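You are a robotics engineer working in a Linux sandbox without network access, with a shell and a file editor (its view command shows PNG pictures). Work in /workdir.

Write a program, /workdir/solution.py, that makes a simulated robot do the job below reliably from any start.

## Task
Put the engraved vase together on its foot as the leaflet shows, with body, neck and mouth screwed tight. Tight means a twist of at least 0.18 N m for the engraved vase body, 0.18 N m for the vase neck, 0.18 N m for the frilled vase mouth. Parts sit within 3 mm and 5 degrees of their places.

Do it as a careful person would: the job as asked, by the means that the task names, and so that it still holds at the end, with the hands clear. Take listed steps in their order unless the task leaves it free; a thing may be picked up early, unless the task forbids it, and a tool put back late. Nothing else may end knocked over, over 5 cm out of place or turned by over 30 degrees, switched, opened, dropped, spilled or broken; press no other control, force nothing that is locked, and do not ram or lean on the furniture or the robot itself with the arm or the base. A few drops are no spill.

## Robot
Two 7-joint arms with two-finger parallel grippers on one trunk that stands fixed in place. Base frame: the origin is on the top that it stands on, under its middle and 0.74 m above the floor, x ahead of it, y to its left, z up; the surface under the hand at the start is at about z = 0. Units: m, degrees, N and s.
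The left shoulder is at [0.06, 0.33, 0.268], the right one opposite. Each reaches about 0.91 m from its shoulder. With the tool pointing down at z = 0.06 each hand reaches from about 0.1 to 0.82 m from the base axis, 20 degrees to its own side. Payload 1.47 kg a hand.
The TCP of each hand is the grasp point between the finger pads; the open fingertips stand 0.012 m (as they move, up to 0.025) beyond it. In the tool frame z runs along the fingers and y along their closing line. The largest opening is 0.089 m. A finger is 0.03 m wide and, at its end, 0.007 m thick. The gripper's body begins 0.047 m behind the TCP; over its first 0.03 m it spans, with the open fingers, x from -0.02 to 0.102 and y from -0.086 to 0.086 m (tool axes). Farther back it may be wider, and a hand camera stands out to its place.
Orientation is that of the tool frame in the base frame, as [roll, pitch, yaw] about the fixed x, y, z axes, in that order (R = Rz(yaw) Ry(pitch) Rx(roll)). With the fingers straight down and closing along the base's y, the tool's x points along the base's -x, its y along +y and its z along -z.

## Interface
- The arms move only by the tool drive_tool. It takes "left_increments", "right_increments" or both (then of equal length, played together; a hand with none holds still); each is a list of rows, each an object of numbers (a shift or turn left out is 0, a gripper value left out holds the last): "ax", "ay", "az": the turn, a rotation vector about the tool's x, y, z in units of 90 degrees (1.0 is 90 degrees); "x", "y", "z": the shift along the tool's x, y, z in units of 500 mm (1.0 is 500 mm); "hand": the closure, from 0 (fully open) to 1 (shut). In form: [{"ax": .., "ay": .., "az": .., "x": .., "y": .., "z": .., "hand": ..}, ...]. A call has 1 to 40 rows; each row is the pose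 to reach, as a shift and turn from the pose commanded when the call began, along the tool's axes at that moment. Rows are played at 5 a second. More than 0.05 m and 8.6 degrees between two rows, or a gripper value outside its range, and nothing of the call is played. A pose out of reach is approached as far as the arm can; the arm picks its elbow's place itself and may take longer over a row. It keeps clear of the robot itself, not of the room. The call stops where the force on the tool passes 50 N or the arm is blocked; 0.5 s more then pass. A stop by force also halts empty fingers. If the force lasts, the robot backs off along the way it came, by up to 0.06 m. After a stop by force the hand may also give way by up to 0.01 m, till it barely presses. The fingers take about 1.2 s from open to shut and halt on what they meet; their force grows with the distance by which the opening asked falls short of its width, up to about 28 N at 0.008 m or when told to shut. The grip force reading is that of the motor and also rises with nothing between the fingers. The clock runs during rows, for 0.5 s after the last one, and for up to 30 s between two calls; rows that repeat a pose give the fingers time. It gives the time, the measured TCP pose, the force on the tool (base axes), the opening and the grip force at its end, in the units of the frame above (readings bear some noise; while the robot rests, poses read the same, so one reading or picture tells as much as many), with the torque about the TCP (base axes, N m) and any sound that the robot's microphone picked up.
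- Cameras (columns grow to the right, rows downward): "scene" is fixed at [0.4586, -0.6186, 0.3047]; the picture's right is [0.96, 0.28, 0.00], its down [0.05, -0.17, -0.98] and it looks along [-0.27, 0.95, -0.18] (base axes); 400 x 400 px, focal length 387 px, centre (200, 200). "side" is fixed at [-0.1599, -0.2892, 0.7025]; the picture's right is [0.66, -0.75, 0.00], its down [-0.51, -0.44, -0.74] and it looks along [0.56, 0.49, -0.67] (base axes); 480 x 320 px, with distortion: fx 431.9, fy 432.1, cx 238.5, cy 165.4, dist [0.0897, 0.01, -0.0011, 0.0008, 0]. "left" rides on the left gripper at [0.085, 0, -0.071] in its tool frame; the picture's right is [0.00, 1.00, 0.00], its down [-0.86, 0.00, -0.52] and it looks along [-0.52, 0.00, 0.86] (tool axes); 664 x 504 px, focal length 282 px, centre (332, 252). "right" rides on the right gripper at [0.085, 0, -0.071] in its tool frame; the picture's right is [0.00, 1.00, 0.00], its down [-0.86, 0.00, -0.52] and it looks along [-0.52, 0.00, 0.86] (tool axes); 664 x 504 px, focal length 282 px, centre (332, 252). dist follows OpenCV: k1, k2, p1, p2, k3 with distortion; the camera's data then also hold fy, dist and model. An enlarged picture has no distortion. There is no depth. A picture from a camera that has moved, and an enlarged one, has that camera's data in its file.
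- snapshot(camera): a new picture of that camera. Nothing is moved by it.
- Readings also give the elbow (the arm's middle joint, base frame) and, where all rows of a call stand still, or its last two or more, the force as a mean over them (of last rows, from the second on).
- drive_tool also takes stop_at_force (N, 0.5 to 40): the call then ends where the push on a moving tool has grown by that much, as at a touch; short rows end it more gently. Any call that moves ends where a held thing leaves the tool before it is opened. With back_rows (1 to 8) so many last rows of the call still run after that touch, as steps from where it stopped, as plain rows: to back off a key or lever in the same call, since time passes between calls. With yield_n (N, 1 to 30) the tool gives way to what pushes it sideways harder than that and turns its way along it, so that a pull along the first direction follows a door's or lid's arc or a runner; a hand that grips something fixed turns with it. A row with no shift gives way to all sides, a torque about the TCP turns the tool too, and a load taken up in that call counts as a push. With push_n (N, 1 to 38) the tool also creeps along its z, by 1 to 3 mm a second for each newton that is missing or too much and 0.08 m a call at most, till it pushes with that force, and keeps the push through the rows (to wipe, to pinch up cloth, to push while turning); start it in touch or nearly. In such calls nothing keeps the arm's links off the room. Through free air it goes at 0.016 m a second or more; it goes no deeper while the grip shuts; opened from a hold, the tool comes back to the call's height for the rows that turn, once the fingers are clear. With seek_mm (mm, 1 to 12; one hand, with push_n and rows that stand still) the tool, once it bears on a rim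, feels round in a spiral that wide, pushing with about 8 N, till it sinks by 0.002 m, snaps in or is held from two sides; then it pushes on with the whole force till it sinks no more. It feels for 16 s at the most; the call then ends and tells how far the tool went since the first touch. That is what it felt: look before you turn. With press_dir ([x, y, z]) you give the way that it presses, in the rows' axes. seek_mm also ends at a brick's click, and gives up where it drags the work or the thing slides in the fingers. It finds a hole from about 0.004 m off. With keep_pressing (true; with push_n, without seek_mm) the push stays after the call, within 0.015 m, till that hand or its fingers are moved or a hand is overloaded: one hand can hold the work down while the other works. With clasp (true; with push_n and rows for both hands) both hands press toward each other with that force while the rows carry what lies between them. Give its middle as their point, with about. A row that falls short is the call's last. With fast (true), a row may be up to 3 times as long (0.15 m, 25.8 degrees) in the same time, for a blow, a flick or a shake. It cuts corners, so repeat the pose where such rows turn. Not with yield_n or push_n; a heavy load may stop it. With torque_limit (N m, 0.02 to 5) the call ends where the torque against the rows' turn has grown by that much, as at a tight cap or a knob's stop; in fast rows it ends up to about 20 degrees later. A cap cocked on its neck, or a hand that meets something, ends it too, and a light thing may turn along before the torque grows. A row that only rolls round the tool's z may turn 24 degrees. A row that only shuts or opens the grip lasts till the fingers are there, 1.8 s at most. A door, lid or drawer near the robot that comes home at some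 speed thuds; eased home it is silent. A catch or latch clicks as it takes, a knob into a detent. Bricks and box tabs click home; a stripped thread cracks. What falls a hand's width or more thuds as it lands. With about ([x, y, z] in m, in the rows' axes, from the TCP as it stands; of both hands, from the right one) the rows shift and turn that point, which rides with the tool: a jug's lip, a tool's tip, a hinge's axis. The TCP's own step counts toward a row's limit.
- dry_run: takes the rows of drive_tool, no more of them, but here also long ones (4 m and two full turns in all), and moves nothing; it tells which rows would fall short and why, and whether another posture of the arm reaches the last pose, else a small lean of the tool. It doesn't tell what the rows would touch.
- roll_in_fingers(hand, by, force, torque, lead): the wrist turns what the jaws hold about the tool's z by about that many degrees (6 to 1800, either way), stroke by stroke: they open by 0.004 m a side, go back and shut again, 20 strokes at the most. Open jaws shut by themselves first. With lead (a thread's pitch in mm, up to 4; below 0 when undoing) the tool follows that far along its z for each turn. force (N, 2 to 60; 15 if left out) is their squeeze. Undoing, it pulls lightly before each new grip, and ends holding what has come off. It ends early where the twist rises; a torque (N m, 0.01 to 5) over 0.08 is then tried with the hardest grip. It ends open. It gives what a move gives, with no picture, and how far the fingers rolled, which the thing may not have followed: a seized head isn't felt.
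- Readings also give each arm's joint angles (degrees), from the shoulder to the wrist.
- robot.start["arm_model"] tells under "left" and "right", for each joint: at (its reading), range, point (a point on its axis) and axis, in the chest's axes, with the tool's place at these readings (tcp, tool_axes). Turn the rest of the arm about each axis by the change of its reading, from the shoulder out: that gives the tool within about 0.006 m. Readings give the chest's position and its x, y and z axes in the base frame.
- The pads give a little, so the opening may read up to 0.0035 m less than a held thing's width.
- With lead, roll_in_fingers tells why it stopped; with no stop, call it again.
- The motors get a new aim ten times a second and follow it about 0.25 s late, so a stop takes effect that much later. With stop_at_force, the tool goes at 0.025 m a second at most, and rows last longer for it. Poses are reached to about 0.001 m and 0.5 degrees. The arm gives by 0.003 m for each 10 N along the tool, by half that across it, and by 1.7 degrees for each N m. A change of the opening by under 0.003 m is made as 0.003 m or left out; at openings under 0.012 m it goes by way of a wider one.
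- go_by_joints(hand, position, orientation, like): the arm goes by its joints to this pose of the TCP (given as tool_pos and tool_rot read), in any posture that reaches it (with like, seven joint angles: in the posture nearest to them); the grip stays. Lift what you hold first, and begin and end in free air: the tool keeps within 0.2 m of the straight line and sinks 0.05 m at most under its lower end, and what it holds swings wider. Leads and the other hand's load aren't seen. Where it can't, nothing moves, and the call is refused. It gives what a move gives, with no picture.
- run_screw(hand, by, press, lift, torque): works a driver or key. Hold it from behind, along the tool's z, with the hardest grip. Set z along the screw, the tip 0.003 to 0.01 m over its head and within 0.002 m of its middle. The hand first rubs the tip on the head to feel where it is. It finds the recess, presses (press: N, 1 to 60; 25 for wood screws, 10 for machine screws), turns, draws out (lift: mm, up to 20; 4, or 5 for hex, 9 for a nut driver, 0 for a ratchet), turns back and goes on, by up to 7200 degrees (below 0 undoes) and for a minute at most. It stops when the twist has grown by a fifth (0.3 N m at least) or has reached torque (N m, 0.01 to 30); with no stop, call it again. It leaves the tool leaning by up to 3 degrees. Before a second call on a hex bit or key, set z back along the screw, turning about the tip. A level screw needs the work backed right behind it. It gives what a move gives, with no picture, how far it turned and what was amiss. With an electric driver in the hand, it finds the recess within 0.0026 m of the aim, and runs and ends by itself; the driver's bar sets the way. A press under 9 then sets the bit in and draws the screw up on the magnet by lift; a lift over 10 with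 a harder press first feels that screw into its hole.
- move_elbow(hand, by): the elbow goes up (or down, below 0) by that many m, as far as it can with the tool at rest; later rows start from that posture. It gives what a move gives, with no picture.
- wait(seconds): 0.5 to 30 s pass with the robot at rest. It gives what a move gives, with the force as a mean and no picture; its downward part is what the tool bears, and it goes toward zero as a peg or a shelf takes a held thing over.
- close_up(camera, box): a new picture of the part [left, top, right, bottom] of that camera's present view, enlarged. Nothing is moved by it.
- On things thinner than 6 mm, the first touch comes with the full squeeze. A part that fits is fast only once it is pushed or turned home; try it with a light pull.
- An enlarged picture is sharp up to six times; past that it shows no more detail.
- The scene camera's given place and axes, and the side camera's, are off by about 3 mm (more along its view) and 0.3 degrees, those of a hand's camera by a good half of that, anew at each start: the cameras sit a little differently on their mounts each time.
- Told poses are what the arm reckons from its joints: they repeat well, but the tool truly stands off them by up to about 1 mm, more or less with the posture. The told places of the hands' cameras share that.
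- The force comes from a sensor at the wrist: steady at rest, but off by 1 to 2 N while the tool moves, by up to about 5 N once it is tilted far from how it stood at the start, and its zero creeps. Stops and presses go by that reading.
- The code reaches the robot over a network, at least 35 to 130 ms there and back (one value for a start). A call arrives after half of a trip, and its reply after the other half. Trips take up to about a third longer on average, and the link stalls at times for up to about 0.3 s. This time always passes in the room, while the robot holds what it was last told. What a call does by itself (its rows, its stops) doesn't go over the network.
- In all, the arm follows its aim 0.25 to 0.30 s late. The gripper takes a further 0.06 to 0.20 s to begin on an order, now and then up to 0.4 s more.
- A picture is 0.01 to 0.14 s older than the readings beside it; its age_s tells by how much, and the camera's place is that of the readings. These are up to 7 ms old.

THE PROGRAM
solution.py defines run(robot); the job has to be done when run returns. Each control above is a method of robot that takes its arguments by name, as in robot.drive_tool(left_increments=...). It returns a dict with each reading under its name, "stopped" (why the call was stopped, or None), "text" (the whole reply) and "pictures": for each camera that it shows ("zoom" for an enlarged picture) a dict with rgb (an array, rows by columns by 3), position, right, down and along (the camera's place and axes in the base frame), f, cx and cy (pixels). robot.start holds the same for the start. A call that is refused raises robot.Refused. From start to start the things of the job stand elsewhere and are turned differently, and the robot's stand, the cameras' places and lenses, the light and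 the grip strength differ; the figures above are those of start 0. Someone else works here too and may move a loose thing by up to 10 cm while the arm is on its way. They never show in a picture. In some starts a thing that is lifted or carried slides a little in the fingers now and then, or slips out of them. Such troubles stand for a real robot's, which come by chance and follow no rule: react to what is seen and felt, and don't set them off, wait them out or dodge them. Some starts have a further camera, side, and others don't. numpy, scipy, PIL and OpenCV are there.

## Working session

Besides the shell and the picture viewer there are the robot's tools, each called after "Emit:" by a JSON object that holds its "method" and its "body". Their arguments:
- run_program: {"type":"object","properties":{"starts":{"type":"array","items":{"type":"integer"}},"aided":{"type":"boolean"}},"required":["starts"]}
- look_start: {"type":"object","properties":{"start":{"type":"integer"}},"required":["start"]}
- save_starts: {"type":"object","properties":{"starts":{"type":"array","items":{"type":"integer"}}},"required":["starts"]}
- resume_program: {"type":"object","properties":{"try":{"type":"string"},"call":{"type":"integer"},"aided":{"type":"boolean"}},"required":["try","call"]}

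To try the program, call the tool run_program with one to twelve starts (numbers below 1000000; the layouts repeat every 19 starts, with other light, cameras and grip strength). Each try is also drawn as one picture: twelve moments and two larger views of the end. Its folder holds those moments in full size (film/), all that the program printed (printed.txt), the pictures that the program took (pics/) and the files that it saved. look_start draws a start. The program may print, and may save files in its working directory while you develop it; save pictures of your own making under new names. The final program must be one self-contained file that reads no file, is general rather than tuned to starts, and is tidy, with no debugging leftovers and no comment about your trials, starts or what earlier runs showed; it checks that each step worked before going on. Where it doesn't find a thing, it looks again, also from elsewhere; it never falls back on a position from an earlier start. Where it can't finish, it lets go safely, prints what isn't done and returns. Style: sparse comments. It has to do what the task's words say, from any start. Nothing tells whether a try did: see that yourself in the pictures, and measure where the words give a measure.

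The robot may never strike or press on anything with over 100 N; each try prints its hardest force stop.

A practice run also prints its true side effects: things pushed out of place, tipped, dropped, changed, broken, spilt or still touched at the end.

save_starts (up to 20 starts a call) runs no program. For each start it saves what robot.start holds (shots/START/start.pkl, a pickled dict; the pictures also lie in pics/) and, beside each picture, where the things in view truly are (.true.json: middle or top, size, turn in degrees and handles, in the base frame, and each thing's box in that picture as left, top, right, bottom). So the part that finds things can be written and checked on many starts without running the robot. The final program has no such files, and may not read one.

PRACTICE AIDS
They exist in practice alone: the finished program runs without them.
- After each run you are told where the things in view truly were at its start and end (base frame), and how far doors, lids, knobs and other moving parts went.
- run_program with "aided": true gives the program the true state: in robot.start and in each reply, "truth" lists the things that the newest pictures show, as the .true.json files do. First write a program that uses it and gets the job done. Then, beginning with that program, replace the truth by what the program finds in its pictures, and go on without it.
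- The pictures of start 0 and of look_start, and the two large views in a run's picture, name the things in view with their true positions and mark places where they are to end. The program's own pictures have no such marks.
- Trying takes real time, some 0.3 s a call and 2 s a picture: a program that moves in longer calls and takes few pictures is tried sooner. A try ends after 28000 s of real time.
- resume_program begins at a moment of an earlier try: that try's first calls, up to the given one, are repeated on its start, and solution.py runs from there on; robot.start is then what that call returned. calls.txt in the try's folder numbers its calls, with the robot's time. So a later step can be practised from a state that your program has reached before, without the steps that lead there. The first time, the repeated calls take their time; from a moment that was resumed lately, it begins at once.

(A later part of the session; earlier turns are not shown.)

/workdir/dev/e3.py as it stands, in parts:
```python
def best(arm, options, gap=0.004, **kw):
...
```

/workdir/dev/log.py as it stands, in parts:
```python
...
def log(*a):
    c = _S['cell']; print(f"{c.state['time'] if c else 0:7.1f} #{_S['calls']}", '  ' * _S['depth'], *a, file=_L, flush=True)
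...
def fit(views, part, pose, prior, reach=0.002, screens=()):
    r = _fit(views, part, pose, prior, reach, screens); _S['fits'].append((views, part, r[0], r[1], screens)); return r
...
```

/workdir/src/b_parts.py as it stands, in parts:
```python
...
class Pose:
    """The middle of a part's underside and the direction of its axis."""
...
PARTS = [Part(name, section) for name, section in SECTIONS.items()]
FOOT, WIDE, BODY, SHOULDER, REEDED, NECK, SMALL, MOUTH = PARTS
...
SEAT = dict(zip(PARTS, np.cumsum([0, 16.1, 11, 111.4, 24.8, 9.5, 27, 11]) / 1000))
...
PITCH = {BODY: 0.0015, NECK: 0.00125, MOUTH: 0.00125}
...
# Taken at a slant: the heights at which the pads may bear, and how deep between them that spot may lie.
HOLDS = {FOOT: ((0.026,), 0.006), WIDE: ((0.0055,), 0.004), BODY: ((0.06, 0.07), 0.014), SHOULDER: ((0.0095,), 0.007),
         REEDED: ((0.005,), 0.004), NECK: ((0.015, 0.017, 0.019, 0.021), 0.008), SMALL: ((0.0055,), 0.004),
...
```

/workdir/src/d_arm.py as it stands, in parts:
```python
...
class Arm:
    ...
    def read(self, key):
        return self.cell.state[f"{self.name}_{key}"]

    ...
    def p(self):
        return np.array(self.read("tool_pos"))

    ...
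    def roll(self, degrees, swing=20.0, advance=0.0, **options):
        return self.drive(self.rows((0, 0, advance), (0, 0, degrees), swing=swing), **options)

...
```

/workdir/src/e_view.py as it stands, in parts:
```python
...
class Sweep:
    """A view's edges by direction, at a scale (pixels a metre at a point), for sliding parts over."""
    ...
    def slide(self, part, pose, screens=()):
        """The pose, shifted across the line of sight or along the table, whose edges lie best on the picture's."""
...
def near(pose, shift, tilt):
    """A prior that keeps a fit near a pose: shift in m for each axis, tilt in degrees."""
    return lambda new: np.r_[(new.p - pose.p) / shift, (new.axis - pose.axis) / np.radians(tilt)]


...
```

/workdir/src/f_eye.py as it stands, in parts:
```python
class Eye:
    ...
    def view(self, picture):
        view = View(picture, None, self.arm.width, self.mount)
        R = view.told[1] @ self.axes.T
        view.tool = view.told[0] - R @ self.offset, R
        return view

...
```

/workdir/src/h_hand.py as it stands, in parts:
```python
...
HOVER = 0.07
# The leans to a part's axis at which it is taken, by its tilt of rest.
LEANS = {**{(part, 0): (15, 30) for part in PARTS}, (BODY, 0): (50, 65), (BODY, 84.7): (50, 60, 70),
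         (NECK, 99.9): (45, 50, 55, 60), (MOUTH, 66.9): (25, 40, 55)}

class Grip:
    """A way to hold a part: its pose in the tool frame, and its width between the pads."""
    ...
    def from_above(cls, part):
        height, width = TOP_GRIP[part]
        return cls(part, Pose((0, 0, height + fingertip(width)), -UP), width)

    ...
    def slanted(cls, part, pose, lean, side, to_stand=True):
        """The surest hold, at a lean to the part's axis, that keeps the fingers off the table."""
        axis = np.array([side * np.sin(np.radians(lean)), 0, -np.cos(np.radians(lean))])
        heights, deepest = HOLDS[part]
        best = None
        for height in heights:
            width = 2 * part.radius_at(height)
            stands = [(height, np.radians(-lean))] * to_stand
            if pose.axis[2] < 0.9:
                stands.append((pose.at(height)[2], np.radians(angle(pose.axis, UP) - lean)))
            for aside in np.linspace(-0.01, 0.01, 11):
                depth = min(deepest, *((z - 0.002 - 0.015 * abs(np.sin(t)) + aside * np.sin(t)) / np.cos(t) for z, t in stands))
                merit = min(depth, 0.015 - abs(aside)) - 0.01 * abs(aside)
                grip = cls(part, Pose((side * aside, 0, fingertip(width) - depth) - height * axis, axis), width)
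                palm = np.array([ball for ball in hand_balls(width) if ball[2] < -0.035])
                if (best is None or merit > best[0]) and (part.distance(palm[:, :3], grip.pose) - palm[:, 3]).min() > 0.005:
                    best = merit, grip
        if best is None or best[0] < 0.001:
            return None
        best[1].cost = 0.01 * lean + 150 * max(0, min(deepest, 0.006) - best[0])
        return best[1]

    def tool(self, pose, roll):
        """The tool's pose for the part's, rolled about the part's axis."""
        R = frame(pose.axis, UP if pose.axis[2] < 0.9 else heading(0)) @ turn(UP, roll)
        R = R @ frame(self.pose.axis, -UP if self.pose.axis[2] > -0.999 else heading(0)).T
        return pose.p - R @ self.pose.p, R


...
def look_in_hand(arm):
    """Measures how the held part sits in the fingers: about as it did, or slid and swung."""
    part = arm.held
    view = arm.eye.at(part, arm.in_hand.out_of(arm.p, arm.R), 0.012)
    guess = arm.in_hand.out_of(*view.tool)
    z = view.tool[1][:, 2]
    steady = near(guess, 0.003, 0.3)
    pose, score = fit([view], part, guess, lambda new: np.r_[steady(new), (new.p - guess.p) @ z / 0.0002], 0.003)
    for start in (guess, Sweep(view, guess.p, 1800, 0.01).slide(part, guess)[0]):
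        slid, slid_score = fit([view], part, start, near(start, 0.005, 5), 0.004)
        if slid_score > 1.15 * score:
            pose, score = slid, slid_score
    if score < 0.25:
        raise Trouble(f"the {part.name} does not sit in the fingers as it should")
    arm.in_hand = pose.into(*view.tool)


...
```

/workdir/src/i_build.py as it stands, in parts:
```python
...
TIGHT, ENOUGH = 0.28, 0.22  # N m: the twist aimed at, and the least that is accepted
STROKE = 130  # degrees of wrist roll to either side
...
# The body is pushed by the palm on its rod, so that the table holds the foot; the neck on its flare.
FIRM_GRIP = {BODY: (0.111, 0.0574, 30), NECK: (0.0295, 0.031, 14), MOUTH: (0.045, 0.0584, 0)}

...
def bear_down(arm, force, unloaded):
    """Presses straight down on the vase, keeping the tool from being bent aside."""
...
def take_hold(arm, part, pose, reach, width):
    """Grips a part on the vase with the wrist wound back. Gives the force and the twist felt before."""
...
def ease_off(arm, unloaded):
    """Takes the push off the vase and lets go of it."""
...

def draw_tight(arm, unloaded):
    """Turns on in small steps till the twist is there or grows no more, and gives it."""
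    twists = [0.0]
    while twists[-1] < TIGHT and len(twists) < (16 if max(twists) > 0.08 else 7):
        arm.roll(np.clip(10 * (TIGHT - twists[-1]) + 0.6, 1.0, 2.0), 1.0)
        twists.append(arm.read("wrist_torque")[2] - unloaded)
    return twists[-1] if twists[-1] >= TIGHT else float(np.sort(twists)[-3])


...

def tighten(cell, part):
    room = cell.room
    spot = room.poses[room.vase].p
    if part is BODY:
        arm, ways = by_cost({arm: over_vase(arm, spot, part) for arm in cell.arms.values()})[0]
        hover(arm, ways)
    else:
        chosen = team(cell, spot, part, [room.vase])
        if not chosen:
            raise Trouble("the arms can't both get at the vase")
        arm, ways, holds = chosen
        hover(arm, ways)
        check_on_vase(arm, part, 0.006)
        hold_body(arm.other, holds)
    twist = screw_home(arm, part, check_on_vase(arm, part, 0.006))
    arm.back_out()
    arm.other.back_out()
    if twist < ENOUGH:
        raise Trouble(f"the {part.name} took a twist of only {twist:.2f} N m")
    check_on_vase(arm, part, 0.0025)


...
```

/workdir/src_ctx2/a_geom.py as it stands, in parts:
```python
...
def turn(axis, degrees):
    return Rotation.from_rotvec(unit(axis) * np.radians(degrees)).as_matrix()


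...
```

```bash
cd /workdir && cat src/a_geom.py src/e_view.py src/f_eye.py
```

```text
import cv2
import numpy as np
from scipy import ndimage
from scipy.optimize import least_squares
from scipy.spatial.transform import Rotation

UP = np.array([0.0, 0.0, 1.0])
FULL = 0.0888
HANDS = ("left", "right")
OTHER = {"left": "right", "right": "left"}
AREA = np.array([(-0.02, -0.46), (0.64, 0.68)])
LEAFLET_HALF = 0.21


# ---------------------------------------------------------------- geometry

def unit(v):
    v = np.asarray(v, float)
    return v / np.maximum(np.linalg.norm(v, axis=-1, keepdims=True), 1e-12)


def length(v):
    return float(np.linalg.norm(v))


def angle(a, b):
    return float(np.degrees(np.arccos(np.clip(unit(a) @ unit(b), -1, 1))))


def heading(degrees):
    return np.array([np.cos(np.radians(degrees)), np.sin(np.radians(degrees)), 0.0])


def bearing(v):
    return float(np.degrees(np.arctan2(v[1], v[0])))


def turn(axis, degrees):
    return Rotation.from_rotvec(unit(axis) * np.radians(degrees)).as_matrix()


def align(a, b):
    """The smallest rotation that takes direction a to b."""
    axis = np.cross(a, b)
    return turn(axis if length(axis) > 1e-9 else frame(a)[:, 0], angle(a, b))


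def frame(z, x=None):
    z = unit(z)
    x = np.eye(3)[np.argmin(np.abs(z))] if x is None else np.asarray(x, float)
    x = unit(x - z * (x @ z))
    return np.column_stack([x, np.cross(z, x), z])


def downward(yaw, tilt=0.0):
    """Tool pointing down, its camera looking towards yaw; tilt swings the fingers that way too."""
    R = frame(-UP, -heading(yaw))
    return turn(R[:, 1], -tilt) @ R


def fingertip(width):
    """How far the fingertips stand beyond the TCP at an opening."""
    return float(np.sqrt(0.055 ** 2 - (0.0355 - (FULL - width) / 2) ** 2) - 0.030)


def segment_distance(points, a, b):
    ab = b - a
    t = np.clip((points - a) @ ab / max(ab @ ab, 1e-12), 0, 1)
    return np.linalg.norm(points - a - t[..., None] * ab, axis=-1)


# ---------------------------------------------------------------- pictures

class View:
    """A picture with its camera; for a hand's camera also the tool's pose and opening."""

    def __init__(self, picture, tool=None, width=FULL, mount=np.zeros(6)):
        self.rgb = picture["rgb"]
        self.image = 255 * (self.rgb.astype(np.float32) / 255) ** 0.75
        self.size = np.array(self.rgb.shape[1::-1])
        self.f, self.centre = picture["f"], np.array([picture["cx"], picture["cy"]]) - 0.5
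        axes = np.array([picture["right"], picture["down"], picture["along"]]).T
        self.told = np.array(picture["position"]), Rotation.from_matrix(axes).as_matrix()
        self.tool, self.width, self.own = tool, width, None
        self.remount(mount)

    def remount(self, mount):
        """Applies the measured shift and turn of the camera on its mount."""
        self.eye = self.told[0] + self.told[1] @ mount[:3]
        self.R = self.told[1] @ Rotation.from_rotvec(mount[3:]).as_matrix()

    def project(self, points):
        d = (points - self.eye) @ self.R
        return self.centre + self.f * d[..., :2] / np.maximum(d[..., 2:], 1e-3)

    def rays(self, pixels):
        d = (np.asarray(pixels, float) - self.centre) / self.f
        return unit(np.concatenate([d, np.ones_like(d[..., :1])], -1) @ self.R.T)

    def on_level(self, pixels, height):
        rays = self.rays(pixels)
        return self.eye + rays * (height - self.eye[2]) / np.minimum(rays[..., 2:], -1e-3)

    def scale(self, point):
        """Pixels a metre at a point."""
        return self.f / max((point - self.eye) @ self.R[:, 2], 1e-3)

    def inside(self, pixels, border=2):
        return ((pixels >= border) & (pixels <= self.size - 1 - border)).all(-1)

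    def sample(self, pixels):
        pixels = pixels.astype(np.float32)
        return cv2.remap(self.image, pixels[..., 0], pixels[..., 1], cv2.INTER_LINEAR, borderMode=cv2.BORDER_REPLICATE)

    def behind_hand(self, points, margin=0.0015):
        """Which points the camera's own gripper hides."""
        hidden = np.zeros(points.shape[:-1], bool)
        if self.tool is None:
            return hidden
        p, R = self.tool
        eye, ray = (self.eye - p) @ R, (points - self.eye) @ R + 1e-12
        half, tip = self.width / 2, fingertip(self.width)
        boxes = [((-0.03, -0.055, -0.2), (0.022, 0.055, -0.047))]
        for s in (-1, 1):
            boxes += [((-0.016, s * (half + 0.001), tip - 0.04), (0.016, s * (half + 0.008), tip)),
                      ((-0.009, s * (half + 0.001), tip - 0.055), (0.009, s * (half + 0.019), tip - 0.008)),
                      ((-0.010, s * min(half, 0.008), -0.06), (0.010, s * (half + 0.045), tip - 0.052))]
        for a, b in boxes:
            near, far = (np.minimum(a, b) - margin - eye) / ray, (np.maximum(a, b) + margin - eye) / ray
            enter, leave = np.minimum(near, far).max(-1), np.maximum(near, far).min(-1)
            hidden |= (enter < leave) & (enter < 1) & (leave > 0)
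        return hidden

    def gripper_mask(self, pixels):
        """Which pixels show the camera's own gripper."""
        grid = np.stack(np.meshgrid(*(np.arange(0, n + 4, 4) for n in self.size)), -1)
        if self.own is None:
            self.own = self.behind_hand(self.eye + self.rays(grid), 0.004)
        u, v = np.moveaxis(np.round(np.clip(pixels, 0, self.size - 1) / 4).astype(int), -1, 0)
        return self.own[v, u]


class Trace:
    """A part's edges as a view should show them at a pose, and where the picture has them."""

    def __init__(self, view, part, pose, screens=(), spacing=2.5):
        self.view, self.scale = view, view.scale(pose.at(part.height / 2))
        points, tangents, outline = part.edges(pose, view.eye, max(0.0008, spacing / self.scale))
        pixels = view.project(points)
        keep = view.inside(pixels, 4) & ~view.behind_hand(points) & (points[:, 2] > -0.003)
        open_to_eye = ~part.hides(pose, points, view.eye)
        keep &= open_to_eye
        for other, its_pose in screens:
            keep[keep] = ~other.hides(its_pose, points[keep], view.eye)
        self.share = keep.sum() / max(open_to_eye.sum(), 1)
        if keep.any():
            self.scale = view.scale(points[keep].mean(0))
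        self.points, self.pixels, self.outline = points[keep], pixels[keep], outline[keep]
        self.along = unit(view.project(self.points + 1e-4 * tangents[keep]) - self.pixels)
        self.normals = self.along[:, ::-1] * [1, -1]
        self.pose = pose

    def strengths(self, reach):
        """Sharp contrast across each edge point, for offsets of -reach to reach pixels."""
        offsets = np.arange(-reach - 4, reach + 4.5, 0.5)
        across = self.pixels[:, None] + offsets[:, None] * self.normals[:, None]
        spread = (-2, -1, 0, 1, 2) if self.scale > 2500 else (-1, 0, 1)
        colours = np.mean([self.view.sample(across + k * self.along[:, None]) for k in spread], 0)
        slope = np.linalg.norm(ndimage.gaussian_filter1d(colours, 1.6, axis=1, order=1), axis=-1) * 2
        flank = np.minimum(slope[:, :-16], slope[:, 16:])
        return offsets[8:-8], np.maximum(slope[:, 8:-8] - 0.7 * flank, 0), slope[:, 8:-8]

    def snap(self, reach):
        """Finds the picture's edge next to each point, within reach (m)."""
        reach = int(np.clip(np.ceil(reach * self.scale), 2, 60))
        offsets, sharp, slope = self.strengths(reach)
        peak = np.zeros_like(sharp, bool)
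        peak[:, 1:-1] = (slope[:, 1:-1] >= slope[:, :-2]) & (slope[:, 1:-1] > slope[:, 2:])
        merit = peak * sharp / (sharp + 8) * np.exp(-(offsets / reach) ** 2)
        rows, best = np.arange(len(merit)), np.clip(merit.argmax(1), 1, len(offsets) - 2)
        a, b, c = (slope[rows, best + k] for k in (-1, 0, 1))
        self.offsets = offsets[best] + 0.25 * np.clip((a - c) / np.minimum(a - 2 * b + c, -1e-6), -1, 1)
        contrast = sharp[rows, best] * peak[rows, best]
        self.weights = contrast ** 2 / (contrast ** 2 + 16)
        self.noise = np.hypot(0.35, 0.00008 * self.scale)
        return self

    def misses(self, pose):
        """How far the edges would lie from the picture's at another pose, in units of their noise."""
        points = pose.p + (self.points - self.pose.p) @ align(self.pose.axis, pose.axis).T
        return (((self.view.project(points) - self.pixels) * self.normals).sum(1) - self.offsets) / self.noise

    def support(self):
        """The share of the edges that the picture bears out."""
        if len(self.points) < 8:
            return 0.0
        self.snap(0.001)
        agree = self.weights * np.exp(-(self.offsets / (2.5 * self.noise)) ** 2)
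        return float(np.average(agree, weights=np.where(self.outline, 1.0, 0.4)))


def nudged(pose, change):
    return Pose(pose.p + change[:3], pose.axis + frame(pose.axis)[:, :2] @ change[3:5])


def descend(residuals, steps, rounds=3):
    """Gauss-Newton from zero. residuals(x) gives edge misses, their weights and prior terms."""
    x = np.zeros(len(steps))
    for _ in range(rounds):
        misses, weights, prior = residuals(x)
        spread = max(1.5, 2 * np.median(np.abs(misses[weights > 0.3]))) if (weights > 0.3).any() else 1.5
        w = np.r_[np.sqrt(weights / (1 + (misses / spread) ** 2) ** 2 / 8), np.ones(len(prior))]
        now = np.r_[misses, prior]
        J = np.column_stack([np.concatenate(residuals(x + d)[::2]) - now for d in np.diag(steps)]) * w[:, None]
        x -= steps * np.linalg.solve(J.T @ J + 1e-6 * np.eye(len(x)), J.T @ (w * now))
    return x


class Sweep:
    """A view's edges by direction, at a scale (pixels a metre at a point), for sliding parts over."""

    def __init__(self, view, point, scale, reach):
        self.view, self.shrink = view, min(1.0, scale / view.scale(point))
        self.n = n = int(np.ceil(reach * view.scale(point) * self.shrink))
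        small = cv2.resize(view.image, None, fx=self.shrink, fy=self.shrink, interpolation=cv2.INTER_AREA)
        small = cv2.GaussianBlur(small, (0, 0), 0.7)
        gx, gy = (cv2.Sobel(small, cv2.CV_32F, *d) / 8 for d in ((1, 0), (0, 1)))
        whole = (gx * gx + gy * gy).sum(2)
        maps = []
        for a, b, _ in map(heading, np.arange(16) * 11.25):
            across = ((a * gx + b * gy) ** 2).sum(2)
            edge = (np.maximum(5 * across - 4 * whole, 0) / (whole + 30)).astype(np.float32)
            maps.append(np.pad(edge - 0.6 * cv2.GaussianBlur(edge, (0, 0), 3), n + 1))
        self.windows = np.lib.stride_tricks.sliding_window_view(np.array(maps), (2 * n + 1,) * 2, (1, 2))

    def slide(self, part, pose, screens=()):
        """The pose, shifted across the line of sight or along the table, whose edges lie best on the picture's."""
        trace = Trace(self.view, part, pose, screens, 2.0 / self.shrink)
        if len(trace.points) < 8:
            return pose, 0.0
        view, centre = self.view, trace.points.mean(0)
        u, v = (np.round((trace.pixels + 0.5) * self.shrink - 0.5).astype(int) + 1).T
        way = np.round(np.degrees(np.arctan2(*trace.normals.T[::-1])) / 11.25).astype(int) % 16
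        weights = np.where(trace.outline, 1.0, 0.5)
        total = np.tensordot(weights / weights.sum(), self.windows[way, v, u], 1)
        shift = (np.array(np.unravel_index(total.argmax(), total.shape)[::-1]) - self.n) / self.shrink
        ray = view.rays(view.project(centre) + shift)
        normal = UP if ray[2] < -0.5 else ray
        moved = view.eye + ray * ((centre - view.eye) @ normal) / (ray @ normal)
        return Pose(pose.p + moved - centre, pose.axis), float(total.max())


def fit(views, part, pose, prior, reach=0.002, screens=()):
    """Lays a part's edges on the pictures. Gives its pose and the share of edges borne out."""
    screens = {view: screens.get(view, ()) if isinstance(screens, dict) else screens for view in views}
    for share in (1.0, 0.7, 0.5, 0.3, 0.2, 0.2):
        traces = [t for t in (Trace(v, part, pose, screens[v]) for v in views) if len(t.points) >= 8]
        if not traces:
            return pose, 0.0
        weights = np.concatenate([t.snap(max(0.0005, reach * share)).weights for t in traces])

        def residuals(x):
            moved = nudged(pose, x)
            return np.concatenate([t.misses(moved) for t in traces]), weights, prior(moved)

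        pose = nudged(pose, descend(residuals, np.array([1e-4] * 3 + [2e-3] * 2)))
    return pose, float(np.mean([Trace(v, part, pose, screens[v]).support() for v in views]))


def near(pose, shift, tilt):
    """A prior that keeps a fit near a pose: shift in m for each axis, tilt in degrees."""
    return lambda new: np.r_[(new.p - pose.p) / shift, (new.axis - pose.axis) / np.radians(tilt)]


def resting(part, tilt, pose):
    """A prior that keeps a part on the table at its tilt of rest."""
    def prior(new):
        lean = angle(new.axis, UP) - tilt
        return np.r_[(new.p - pose.p)[:2] / 0.006, (new.p[2] - part.rest_height(tilt)) / 0.0007, lean / 0.3,
                     (new.axis - pose.axis) / (0.1 if 10 < tilt < 170 else 0.004)]
    return prior


class Eye:
    """A hand's camera."""

    def __init__(self, arm):
        self.arm = arm
        view = View(arm.cell.robot.start["pictures"][arm.name])
        self.f, self.centre, self.size = view.f, view.centre, view.size
        self.offset, self.axes = arm.R.T @ (view.eye - arm.p), arm.R.T @ view.R
        self.mount = np.zeros(6)
        self.calibrated = False

    def view(self, picture):
        view = View(picture, None, self.arm.width, self.mount)
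        R = view.told[1] @ self.axes.T
        view.tool = view.told[0] - R @ self.offset, R
        return view

    def whole(self):
        return self.view(self.arm.cell.call("snapshot", camera=self.arm.name)["pictures"][self.arm.name])

    def close(self, points, margin):
        """An enlarged picture of the points and of margin (m) around them."""
        d = ((np.atleast_2d(points) - self.arm.p) @ self.arm.R - self.offset) @ self.axes - self.mount[:3]
        depth = np.maximum(d[:, 2:], 0.03)
        pixels, extra = self.centre + self.f * d[:, :2] / depth, self.f * margin / depth
        low, high = (pixels - extra).min(0), (pixels + extra).max(0)
        half = self.size / 2 * np.clip(((high - low) / self.size).max(), 1 / 6, 0.98)
        middle = np.clip((low + high) / 2, half, self.size - half)
        box = [int(round(v)) for v in (*(middle - half), *(middle + half))]
        return self.view(self.arm.cell.call("close_up", camera=self.arm.name, box=box)["pictures"]["zoom"])

    def at(self, part, pose, margin=0.008):
        return self.close(part.rims(pose), margin)

    def calibrate(self, rounds, part, pose):
        """Finds the camera's true seat from rounds of pictures of a standing part; within a round only the wrist turned."""
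        views = [view for group in rounds for view in group]
        owner = [i for i, group in enumerate(rounds) for _ in group]
        rough = [Sweep(view, pose.p, 1800, 0.008).slide(part, pose)[0] for view in views]
        seen = [fit([view], part, guess, near(guess, 0.003, 0.2)) for view, guess in zip(views, rough)]
        if min(score for _, score in seen) < 0.35:
            return False
        traces = [Trace(view, part, found).snap(0.0005) for view, (found, _) in zip(views, seen)]
        weights = np.concatenate([trace.weights for trace in traces])

        def residuals(x):
            places = pose.p * [1, 1, 0] + x[6:].reshape(-1, 3)
            for view in views:
                view.remount(x[:6])
            misses = [trace.misses(Pose(places[i])) for trace, i in zip(traces, owner)]
            prior = np.r_[x[:3] / 0.002, x[3:6] / 0.003, places[:, 2] / 0.0005, np.diff(places, axis=0).ravel() / 0.0003]
            return np.concatenate(misses), weights, prior

        x = descend(residuals, np.r_[[1e-4] * 3, [5e-4] * 3, [1e-4] * 3 * len(rounds)], 8)
        misses = residuals(x)[0]
        self.calibrated = bool(np.median(np.abs(misses[weights > 0.5])) < 2 and length(x[:3]) < 0.008)
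        if self.calibrated:
            self.mount = x[:6]
        return self.calibrated
```

```bash
cd /workdir && cat src/g_find.py; cat dev/log.py; cat dev/hard.py; cat build.sh
```

```text
# ---------------------------------------------------------------- finding things

def find_leaflet(views):
    """The leaflet's front edge, where the table turns bright along a line of the leaflet's width."""
    best = 0.0, None
    xs, ys = np.arange(0.38, 0.68, 0.002), np.arange(-0.6, 0.9, 0.005)
    span = int(2 * LEAFLET_HALF / 0.005)
    for yaw in np.arange(-20, 20.1, 1.0):
        back, across = heading(yaw), heading(yaw + 90)
        points = xs[:, None, None] * back + ys[:, None] * across
        total, count = np.zeros((2, len(xs), len(ys)))
        for view in views:
            pixels = [view.project(points + d * back) for d in (-0.012, -0.003, 0.003)]
            far, table, paper = (view.sample(p).mean(-1) + 5 for p in pixels)
            seen = view.inside(pixels[0]) & view.inside(pixels[2]) & ~view.gripper_mask(pixels[2])
            total += seen * (np.clip((paper - np.maximum(table, far)) / table, 0, 0.12) - 0.05)
            count += seen
        score = ndimage.uniform_filter1d(total / np.maximum(count, 1), span, axis=1, mode="constant") / 0.07
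        i, j = np.unravel_index(score.argmax(), score.shape)
        if score[i, j] > best[0]:
            best = score[i, j], (points[i, j] - 0.003 * back, back, LEAFLET_HALF + 0.012)
    return best


def free_table(view, cell):
    """Mask of the pixels that show the table's working area."""
    pixels = np.stack(np.meshgrid(*(np.arange(1.5, n, 4) for n in view.size)), -1)
    rays, spots = view.rays(pixels), view.on_level(pixels, 0)
    free = ((spots[..., :2] > AREA[0]) & (spots[..., :2] < AREA[1])).all(-1) & ~view.gripper_mask(pixels)
    for height in np.arange(0, 0.28, 0.02):
        free &= cell.room.leaflet_distance(view.on_level(pixels, height)) > 0.01
    balls = [(np.array(a) + t * (np.array(b) - a), r) for a, b, r in Room.STAND for t in np.linspace(0, 1, 12)]
    for arm in cell.arms.values():
        centres, radii = arm.chain.balls(arm.q, arm.tool_balls())
        balls += [ball for ball in zip(centres[0], radii) if length(ball[0] - view.eye) > 0.25]
        balls += [(arm.base + z * UP, 0.056) for z in np.arange(0.02, 0.26, 0.02)]
        free &= np.linalg.norm(spots - arm.base, axis=-1) > 0.07
    for centre, radius in balls:
        free &= rays @ unit(centre - view.eye) < np.sqrt(max(0, 1 - (radius / length(centre - view.eye)) ** 2))
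    return cv2.resize(free.astype(np.uint8), tuple(view.size), interpolation=cv2.INTER_NEAREST) > 0


def blobs(view, free):
    """The outlines, as pixels, of the patches of sharp edges on the free table."""
    smooth = cv2.GaussianBlur(view.image, (0, 0), 0.8)
    slope = np.sqrt(sum((cv2.Sobel(smooth, cv2.CV_32F, *d) ** 2).sum(2) for d in ((1, 0), (0, 1)))) / 8
    edges = (slope > max(6.0, 4 * np.median(slope[free]))) & free
    patches = cv2.morphologyEx(edges.astype(np.uint8), cv2.MORPH_CLOSE, np.ones((5, 5), np.uint8))
    found = []
    for contour in cv2.findContours(patches, cv2.RETR_EXTERNAL, cv2.CHAIN_APPROX_SIMPLE)[0]:
        hull = cv2.convexHull(contour)[:, 0]
        sides = cv2.minAreaRect(view.on_level(hull, 0.01)[:, :2].astype(np.float32))[1]
        if min(sides) > 0.022 and max(sides) < 0.3:
            found.append(hull.astype(float))
    return found


def brassy(view, part, pose):
    """The share of a part's picture that is of a warmer colour than its surroundings."""
    hull = silhouette(view, part, pose).astype(np.int32)
    inside = cv2.fillConvexPoly(np.zeros(view.rgb.shape[:2], np.uint8), hull, 1) > 0
    smooth = cv2.blur(view.image, (5, 5))
    warmth = (smooth[..., 0] - smooth[..., 2]) / (smooth[..., 0] + smooth[..., 2] + 60)
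    return float(np.mean(warmth[inside] > np.median(warmth[~inside]) + 0.12)) if inside.any() and not inside.all() else 0.0


def settle(view, part, tilt, pose, reach, screens=()):
    """Fits a resting part to a close picture, from a pose that is within reach (m) of the true one."""
    centre, yaw = pose.at(part.height / 2), bearing(pose.axis)
    sweep = Sweep(view, centre, 1800, reach)
    swings = np.linspace(-1, 1, 9) * np.degrees(0.012 / part.height) if 10 < tilt < 170 else [0]
    pose = max((sweep.slide(part, part.at_rest(centre, tilt, yaw + swing), screens) for swing in swings),
               key=lambda found: found[1])[0]
    return fit([view], part, pose, resting(part, tilt, pose), 0.0015, screens)


def recognise(view, outline, parts):
    """How each of the parts would lie within an outline on the table: (score, part, pose)."""
    (x, y), size, _ = cv2.minAreaRect(outline[:, :2].astype(np.float32))
    spot = np.array([x, y, 0.01])
    sweep = Sweep(view, spot, 1000, max(0.012, max(size) / 2 - 0.008))
    found = []
    for part in parts:
        for tilt in RESTS[part]:
            lying = 10 < tilt < 170
            if max(size) < 0.75 * max(2 * part.radius, lying * part.height):
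                continue
            yaws = range(0, 360, 3 if part is BODY else 10) if lying else [0]
            tries = sorted((sweep.slide(part, part.at_rest(spot, tilt, yaw)) for yaw in yaws), key=lambda t: -t[1])
            for pose in [tries[0][0]] + [pose for pose, _ in tries if pose.axis @ tries[0][0].axis < 0.7][:1]:
                pose, score = settle(view, part, tilt, sweep.slide(part, pose)[0], 0.005)
                score *= min(1, Trace(view, part, pose).share / 0.7) * (0.75 if tilt > 170 else 1)
                if BRASS.get(part) == (brassy(view, part, pose) < 0.06):
                    score *= 0.5
                found.append((score, part, pose))
    return found


def silhouette(view, part, pose):
    return cv2.convexHull(view.project(part.rims(pose)).astype(np.float32))


def share_within(inner, outer):
    return cv2.intersectConvexConvex(inner, outer)[0] / max(cv2.contourArea(inner), 1.0)


def scan(arm, view, wanted):
    """The poses of those wanted parts that are seen in a view of the table."""
    room = arm.cell.room
    found, guesses = {}, []
    for outline in blobs(view, free_table(view, arm.cell)):
        hull = outline.astype(np.float32)
        there = [(part, silhouette(view, part, pose)) for part, pose in room.poses.items()]
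        there = [(part, shape) for part, shape in there if share_within(shape, hull) > 0.3]
        fixed = [part for part, _ in there if part not in wanted]
        if fixed and sum(share_within(hull, shape) for part, shape in there if part in fixed) > 0.45:
            continue
        if len(there) == 1 and share_within(there[0][1], hull) > 0.85 and share_within(hull, there[0][1]) > 0.5:
            found[there[0][0]] = room.poses[there[0][0]]
            continue
        guesses.append(view.on_level(outline, 0.01))
    missing = [part for part in wanted if part not in found]
    guesses = [guess for outline in guesses if missing
               for guess in recognise(arm.eye.close(outline, 0.012), outline, missing)]
    for score, part, pose in sorted(guesses, key=lambda guess: -guess[0]):
        taken = [*found.items(), *((other, at) for other, at in room.poses.items() if other not in wanted)]
        core = part.balls(pose)[:, :3]
        if score > 0.36 and part not in found and all(other.distance(core, at).min() > 0.0 for other, at in taken):
            found[part] = part.at_rest(pose.at(part.height / 2), part.rest_tilt(pose), bearing(pose.axis))
    return {part: pose for part, pose in found.items() if part in wanted}


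VIEWPOINTS = [("left", (0.34, 0.10, 0.44), 180, -8), ("left", (0.34, 0.38, 0.44), 180, -8),
              ("right", (0.34, -0.15, 0.44), 180, -8), ("left", (0.36, 0.16, 0.36), 180, 12),
              ("left", (0.30, 0.52, 0.36), -120, 10), ("left", (0.36, 0.25, 0.40), -90, -10),
              ("right", (0.36, -0.10, 0.40), 90, -10), ("right", (0.36, -0.10, 0.36), 150, 12)]


def survey(cell, wanted, needed):
    """Finds the wanted parts anew, from one viewpoint after another until the needed ones are seen."""
    found = {}
    for name, p, yaw, tilt in VIEWPOINTS:
        arm = cell.arms[name]
        try:
            arm.take_up(arm.plan([(np.array(p), downward(yaw, tilt), 0)]))
        except Trouble:
            continue
        view = arm.eye.whole()
        if len(cell.overviews) < 3:
            cell.overviews.append(view)
            score, leaflet = find_leaflet(cell.overviews)
            if score > 0.25:
                cell.room.leaflet = leaflet
        found.update(scan(arm, view, [part for part in wanted if part not in found]))
        cell.room.poses.update(found)
        if all(part in found for part in needed):
            break
    return found
import time, traceback
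_L = open('log.txt', 'w'); _S = dict(cell=None, fits=[], n=0, depth=0, calls=0)
def log(*a):
    c = _S['cell']; print(f"{c.state['time'] if c else 0:7.1f} #{_S['calls']}", '  ' * _S['depth'], *a, file=_L, flush=True)
def mm(v): return np.round(np.asarray(v) * 1000, 1)
_call = Cell.call
def _logged(self, control, **k):
    _S['cell'] = self; _S['calls'] += 1
    if self.state['time'] > _S.get('limit', 1500): raise RuntimeError('dev time limit')
    try: r = _call(self, control, **k)
    except Trouble as t:
        log('CALL', control, 'raised', t); raise
    h = k.get('hand') or next((x for x in HANDS if x + '_increments' in k), None)
    if h:
        a = self.arms[h]; o = {x: (np.round(y, 4).tolist()) for x, y in k.items() if 'increments' not in x and x not in ('hand', 'position', 'like', 'orientation', 'about')}
        rows = k.get(h + '_increments'); last = ''
        if rows: last = f"n{len(rows)} d={mm([rows[-1].get(x,0)/2 for x in 'xyz'])} az={rows[-1].get('az',0)*90:.1f}" + (f" w={(1-rows[-1]['hand'])*88.8:.0f}" if 'hand' in rows[-1] else '')
        extra = [l[:150] for l in r['text'].split('\n') if l and not l.startswith(('left_', 'right_', 'chest', 'time', 'left joints', 'right joints', 'stopped in row', 'truth'))]
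        log('.', h[0], control[:5], last, o or '', '->', mm(a.p), a.read('tool_rot'), f"j7={a.wound:.0f} F={a.read('force')} T={a.read('wrist_torque')} w={a.width*1000:.1f} g={a.read('gripper_force')}", (r['stopped'] or '')[:90], extra or '')
        if extra and any(w in ' '.join(extra) for w in ('crack', 'thud')): print('SOUND', self.state['time'], extra)
    return r
Cell.call = _logged
_fit = fit
def fit(views, part, pose, prior, reach=0.002, screens=()):
    r = _fit(views, part, pose, prior, reach, screens); _S['fits'].append((views, part, r[0], r[1], screens)); return r
def _truth(part):
    c = _S['cell']; name = FOOT.name if part.name == 'vase' else part.name
    t = [t for t in c.state.get('truth', []) if t['name'] == name]
    return (t[0]['centre'], t[0]['yaw'], t[0]['tilt']) if t else ''
def _desc(x):
    return x.name if hasattr(x, 'name') else f"({mm(x.p)} {np.round(x.axis,3)})" if isinstance(x, Pose) else '' if isinstance(x, (list, Cell, dict, View)) else '' if 'object at' in str(x) or 'function' in str(x) else str(x)[:60]
def _wrap(name, pictures=False):
    f = globals()[name]
    def g(*a, **k):
        if pictures: _S['fits'] = []
        else: log('>', name, *[_desc(x) for x in a])
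        _S['depth'] += 1; r = None
        try:
            r = f(*a, **k); return r
        except Exception as e:
            if not getattr(e, 'seen', 0):
                e.seen = 1; log('!!', name, repr(e), '' if isinstance(e, Trouble) else traceback.format_exc())
            raise
        finally:
            _S['depth'] -= 1
            if pictures and _S['fits']:
                views, part, pose, score, scr = max(_S['fits'], key=lambda x: x[3]); _S['n'] += 1
                log(f"[{_S['n']}]", name, part.name, _desc(pose), [round(x[3], 2) for x in _S['fits']], 'centre', mm(pose.at(part.height / 2)), 'true', _truth(part), 'in hand ' + _desc(a[0].in_hand) if name == 'look_in_hand' else '')
                ims = [overlay(v, [(part, pose, scr.get(v, ()) if isinstance(scr, dict) else scr)]) for v in views]
                cv2.imwrite(f"n{_S['n']:03d}.jpg", np.hstack(ims)[:, :, ::-1], [cv2.IMWRITE_JPEG_QUALITY, 80])
            elif name in ('screw_home',): log('<', name, r); print(a[1].name[-5:], 'twist', r and round(r, 2), end='; ')
            elif name == 'scan' and r is not None: log('<', {p.name[:10]: mm(q.at(p.height / 2))[:2].tolist() for p, q in r.items()}, np.round(_S['cell'].room.leaflet[0], 3))
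            elif name == 'calibrate': log('<', mm(a[0].eye.mount[:3]), np.degrees(a[0].eye.mount[3:]).round(2))
    globals()[name] = g
for _n in 'survey scan calibrate pick put_down shift fetch site_foot lower_on_stud put_on tighten screw_home draw_tight recover lay_aside look_round'.split(): _wrap(_n)
for _n in 'look_at look_in_hand look_down hold_body'.split(): _wrap(_n, True)
TIGHT = 0.7; ENOUGH = 0.1
#!/bin/bash
# usage: build.sh [dev tail files]
cd /workdir; cat src/*.py "$@" > solution.py; python3 -c "import ast;ast.parse(open('solution.py').read())"
```

```bash
cd /workdir && python3 - <<'E'
import re
def sub(f,a,b):
    s=open(f).read(); assert s.count(a)==1,(f,a,s.count(a)); open(f,'w').write(s.replace(a,b))
sub('src/b_parts.py','BODY: ((0.06, 0.07), 0.014)','BODY: ((0.045,), 0.014)')
sub('src/h_hand.py','''# The leans to a part's axis at which it is taken, by its tilt of rest.
LEANS = {**{(part, 0): (15, 30) for part in PARTS}, (BODY, 0): (50, 65), (BODY, 84.7): (50, 60, 70),
         (NECK, 99.9): (45, 50, 55, 60), (MOUTH, 66.9): (25, 40, 55)}''','''# The leans to a part's axis at which it is taken, by its tilt of rest.
LEANS = {**{(part, 0): (15, 30) for part in PARTS}, (BODY, 0): (45, 65), (BODY, 84.7): (45, 51, 64, 72),
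         (NECK, 99.9): (45, 50, 55, 60), (MOUTH, 66.9): (25, 40, 55)}''')
sub('src/h_hand.py','''        best[1].cost = 0.01 * lean + 150 * max(0, min(deepest, 0.006) - best[0])
''','''        blocks_view = part is BODY and side > 0
        best[1].cost = 0.01 * lean + 150 * max(0, min(deepest, 0.006) - best[0]) + 0.4 * blocks_view
''')
sub('src/h_hand.py','''    for start in (guess, Sweep(view, guess.p, 1800, 0.01).slide(part, guess)[0]):
        slid, slid_score = fit([view], part, start, near(start, 0.005, 5), 0.004)
        if slid_score > 1.15 * score:
            pose, score = slid, slid_score
''','''    starts = [guess, Sweep(view, guess.p, 1800, 0.01).slide(part, guess)[0]]
    if score < 0.35:
        pads = view.tool[0] + 0.01 * z
        swings = [turn(view.tool[1][:, 1], degrees) for degrees in (-6, 6, -12, 12, -20, 20)]
        starts += [Pose(pads + swing @ (guess.p - pads), swing @ guess.axis) for swing in swings]
    for start in starts:
        slid, slid_score = fit([view], part, start, near(start, 0.005, 5), 0.004)
        if slid_score > 1.15 * score:
            pose, score = slid, slid_score
''')
s=open('src/i_build.py').read()
a=s.index('def draw_tight'); b=s.index('def tighten')
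s=s[:a]+'''def draw_tight(arm, lead, unloaded):
    """Turns on in small steps till the twist is there, grows no more or the wrist is at its end. Gives the twist."""
    twists = [0.0]
    while twists[-1] < TIGHT and arm.wound < STROKE and sum(twist > 0.12 for twist in twists) < 12:
        degrees = np.clip(14 * (TIGHT - twists[-1]), 1.0, 4.0)
        arm.roll(degrees, 2, lead * degrees)
        twists.append(arm.read("wrist_torque")[2] - unloaded)
    return twists[-1] if twists[-1] >= TIGHT else float(np.median(twists[-5:]))


def screw_home(arm, part, pose):
    """Runs a part down its thread, tightens it, and gives the twist reached."""
    cell, grip, lead = arm.cell, Grip.from_above(part), PITCH[part] / 360
    reach, width, force = FIRM_GRIP[part]

    def move_on(degrees, p):
        cell.turn_left -= degrees
        return Pose(np.r_[p[:2], max(pose.p[2] - lead * degrees, SEAT[part] - 0.001)])

    spare = -30 if part is BODY else 50
    while cell.turn_left > spare + 5:
        unloaded = take_hold(arm, part, pose, grip.pose.p[2] - 0.003, grip.width)
        degrees = min(cell.turn_left - spare, 2 * STROKE)
        if part is BODY:
            arm.roll(degrees, 15, push_n=6)
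        elif arm.roll(degrees, 15, lead * degrees, torque_limit=0.12)["stopped"]:
            cell.turn_left = 0
        pose = move_on(degrees, ease_off(arm, unloaded[0]))
    for _ in range(5):
        unloaded = take_hold(arm, part, pose, reach, width)
        bear_down(arm, force, unloaded[0])
        twist = draw_tight(arm, lead, unloaded[1])
        at_end = arm.wound >= STROKE
        pose = move_on(arm.wound + STROKE, ease_off(arm, unloaded[0]))
        if twist >= TIGHT or not at_end:
            break
    return twist


'''+s[b:]
open('src/i_build.py','w').write(s)
sub('src/i_build.py','BODY: (0.111, 0.0574, 30)','BODY: (0.111, 0.0574, 28)')
sub('dev/log.py',"raise RuntimeError('dev time limit')","raise _Stop()")
sub('dev/log.py',"def log(*a):","class _Stop(BaseException): pass\ndef log(*a):")
open('dev/log.py','a').write('''_run = run
def run(robot):
    try: _run(robot)
    except _Stop: print('DEV LIMIT')
    print('t', _S['cell'].state['time'])
''')
E
./build.sh dev/util.py dev/log.py dev/hard.py && echo ok
```

```text
ok
```

Emit:
{"method": "run_program", "body": {"starts": [0,4,2], "aided": true}}

```text
start 0: the program ran to its end; ended at 1500 s after 1111 calls; force stops 0; side effects: sv body is still touched; sv mouth is still touched; picture: runs/020_start0/film.png
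truly, at the start (base frame, m): vase foot middle [0.256, -0.067, 0.019], turned 98.0 degrees; wide bead ring middle [0.121, 0.248, 0.006], turned 90.0 degrees; vase shoulder middle [0.296, 0.34, 0.013], turned 130.0 degrees; reeded bead ring middle [0.276, 0.194, 0.005], turned 73.0 degrees; small bead ring middle [0.306, 0.016, 0.006], turned 123.0 degrees; engraved vase body middle [0.416, 0.21, 0.025], turned 34.0 degrees; vase neck middle [0.448, 0.091, 0.013], turned -27.0 degrees; frilled vase mouth middle [0.375, 0.458, 0.02], turned 12.0 degrees; leaflet middle [0.657, 0.269, 0.133], turned -95.0 degrees
truly, at the end (base frame, m): vase foot middle [0.41, -0.163, 0.019], turned -21.0 degrees; wide bead ring middle [0.411, -0.163, 0.022], turned 175.0 degrees; vase shoulder middle [0.41, -0.163, 0.149], turned -153.0 degrees; reeded bead ring middle [0.411, -0.163, 0.166], turned 167.0 degrees; small bead ring middle [0.41, -0.163, 0.203], turned 153.0 degrees; engraved vase body middle [0.41, -0.163, 0.105], turned -29.0 degrees; vase neck middle [0.41, -0.163, 0.195], turned -174.0 degrees; frilled vase mouth middle [0.41, -0.163, 0.229], turned 54.0 degrees; rouge can middle [0.695, -0.3, 0.021], turned -110.0 degrees
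Trouble: the wide bead ring slipped out of the fingers
Trouble: the wide bead ring slipped out of the fingers
Trouble: the wide bead ring slipped out of the fingers
Trouble: the engraved vase body slipped out of the fingers
Trouble: the engraved vase body slipped out of the fingers
Trouble: the vase is not where it was
 body twist 0.34;  neck twist 0.3; mouth twist None; DEV LIMIT
t 1500.1

start 4: the program ran to its end; ended at 862 s after 593 calls; force stops 0; side effects: none; picture: runs/020_start4/film.png
truly, at the start (base frame, m): vase foot middle [0.406, 0.163, 0.019], turned 0.0 degrees; wide bead ring middle [0.322, 0.102, 0.006], turned 58.0 degrees; vase shoulder middle [0.461, -0.074, 0.013], turned -170.0 degrees; reeded bead ring middle [0.293, -0.063, 0.005], turned -68.0 degrees; small bead ring middle [0.257, -0.2, 0.006], turned -127.0 degrees; engraved vase body middle [0.342, 0.312, 0.025], turned 151.0 degrees; vase neck middle [0.139, 0.058, 0.013], turned -154.0 degrees; frilled vase mouth middle [0.291, 0.458, 0.02], turned -44.0 degrees; leaflet middle [0.667, 0.238, 0.133], turned -94.0 degrees
truly, at the end (base frame, m): vase foot middle [0.412, 0.158, 0.019], turned -86.0 degrees; wide bead ring middle [0.411, 0.158, 0.022], turned 102.0 degrees; vase shoulder middle [0.412, 0.158, 0.149], turned -71.0 degrees; reeded bead ring middle [0.412, 0.158, 0.166], turned 30.0 degrees; small bead ring middle [0.412, 0.159, 0.203], turned -24.0 degrees; engraved vase body middle [0.412, 0.158, 0.105], turned -36.0 degrees; vase neck middle [0.412, 0.158, 0.195], turned 32.0 degrees; frilled vase mouth middle [0.412, 0.158, 0.229], turned -58.0 degrees; polished show vase middle [0.705, 0.71, 0.201], turned -90.0 degrees
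Trouble: the fingers missed the wide bead ring
 body twist 0.3;  neck twist 0.2; mouth twist 0.44; The vase is together and tight.
t 861.8

start 2: the program ran to its end; ended at 823 s after 583 calls; force stops 0; side effects: none; picture: runs/020_start2/film.png
truly, at the start (base frame, m): vase foot middle [0.248, -0.04, 0.019], turned 177.0 degrees; wide bead ring middle [0.451, 0.203, 0.006], turned -161.0 degrees; vase shoulder middle [0.462, 0.041, 0.013], turned -66.0 degrees; reeded bead ring middle [0.219, 0.099, 0.005], turned 10.0 degrees; small bead ring middle [0.121, -0.072, 0.006], turned 22.0 degrees; engraved vase body middle [0.341, 0.142, 0.025], turned -58.0 degrees; vase neck middle [0.454, -0.12, 0.013], turned -88.0 degrees; frilled vase mouth middle [0.391, 0.305, 0.02], turned 85.0 degrees; rouge can middle [0.695, -0.4, 0.021], turned -110.0 degrees; leaflet middle [0.637, 0.104, 0.133], turned -89.0 degrees
truly, at the end (base frame, m): vase foot middle [0.256, -0.027, 0.019], turned 86.0 degrees; wide bead ring middle [0.257, -0.027, 0.022], turned -163.0 degrees; vase shoulder middle [0.256, -0.027, 0.149], turned 1.0 degrees; reeded bead ring middle [0.256, -0.028, 0.166], turned 43.0 degrees; small bead ring middle [0.256, -0.027, 0.203], turned 63.0 degrees; engraved vase body middle [0.256, -0.027, 0.105], turned 27.0 degrees; vase neck middle [0.256, -0.027, 0.195], turned -93.0 degrees; frilled vase mouth middle [0.256, -0.027, 0.229], turned 73.0 degrees; polished show vase middle [0.705, 0.71, 0.201], turned -90.0 degrees
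Trouble: the reeded bead ring is not where it was
 body twist 0.26;  neck twist 0.26; mouth twist 0.43; The vase is together and tight.
t 822.6
```

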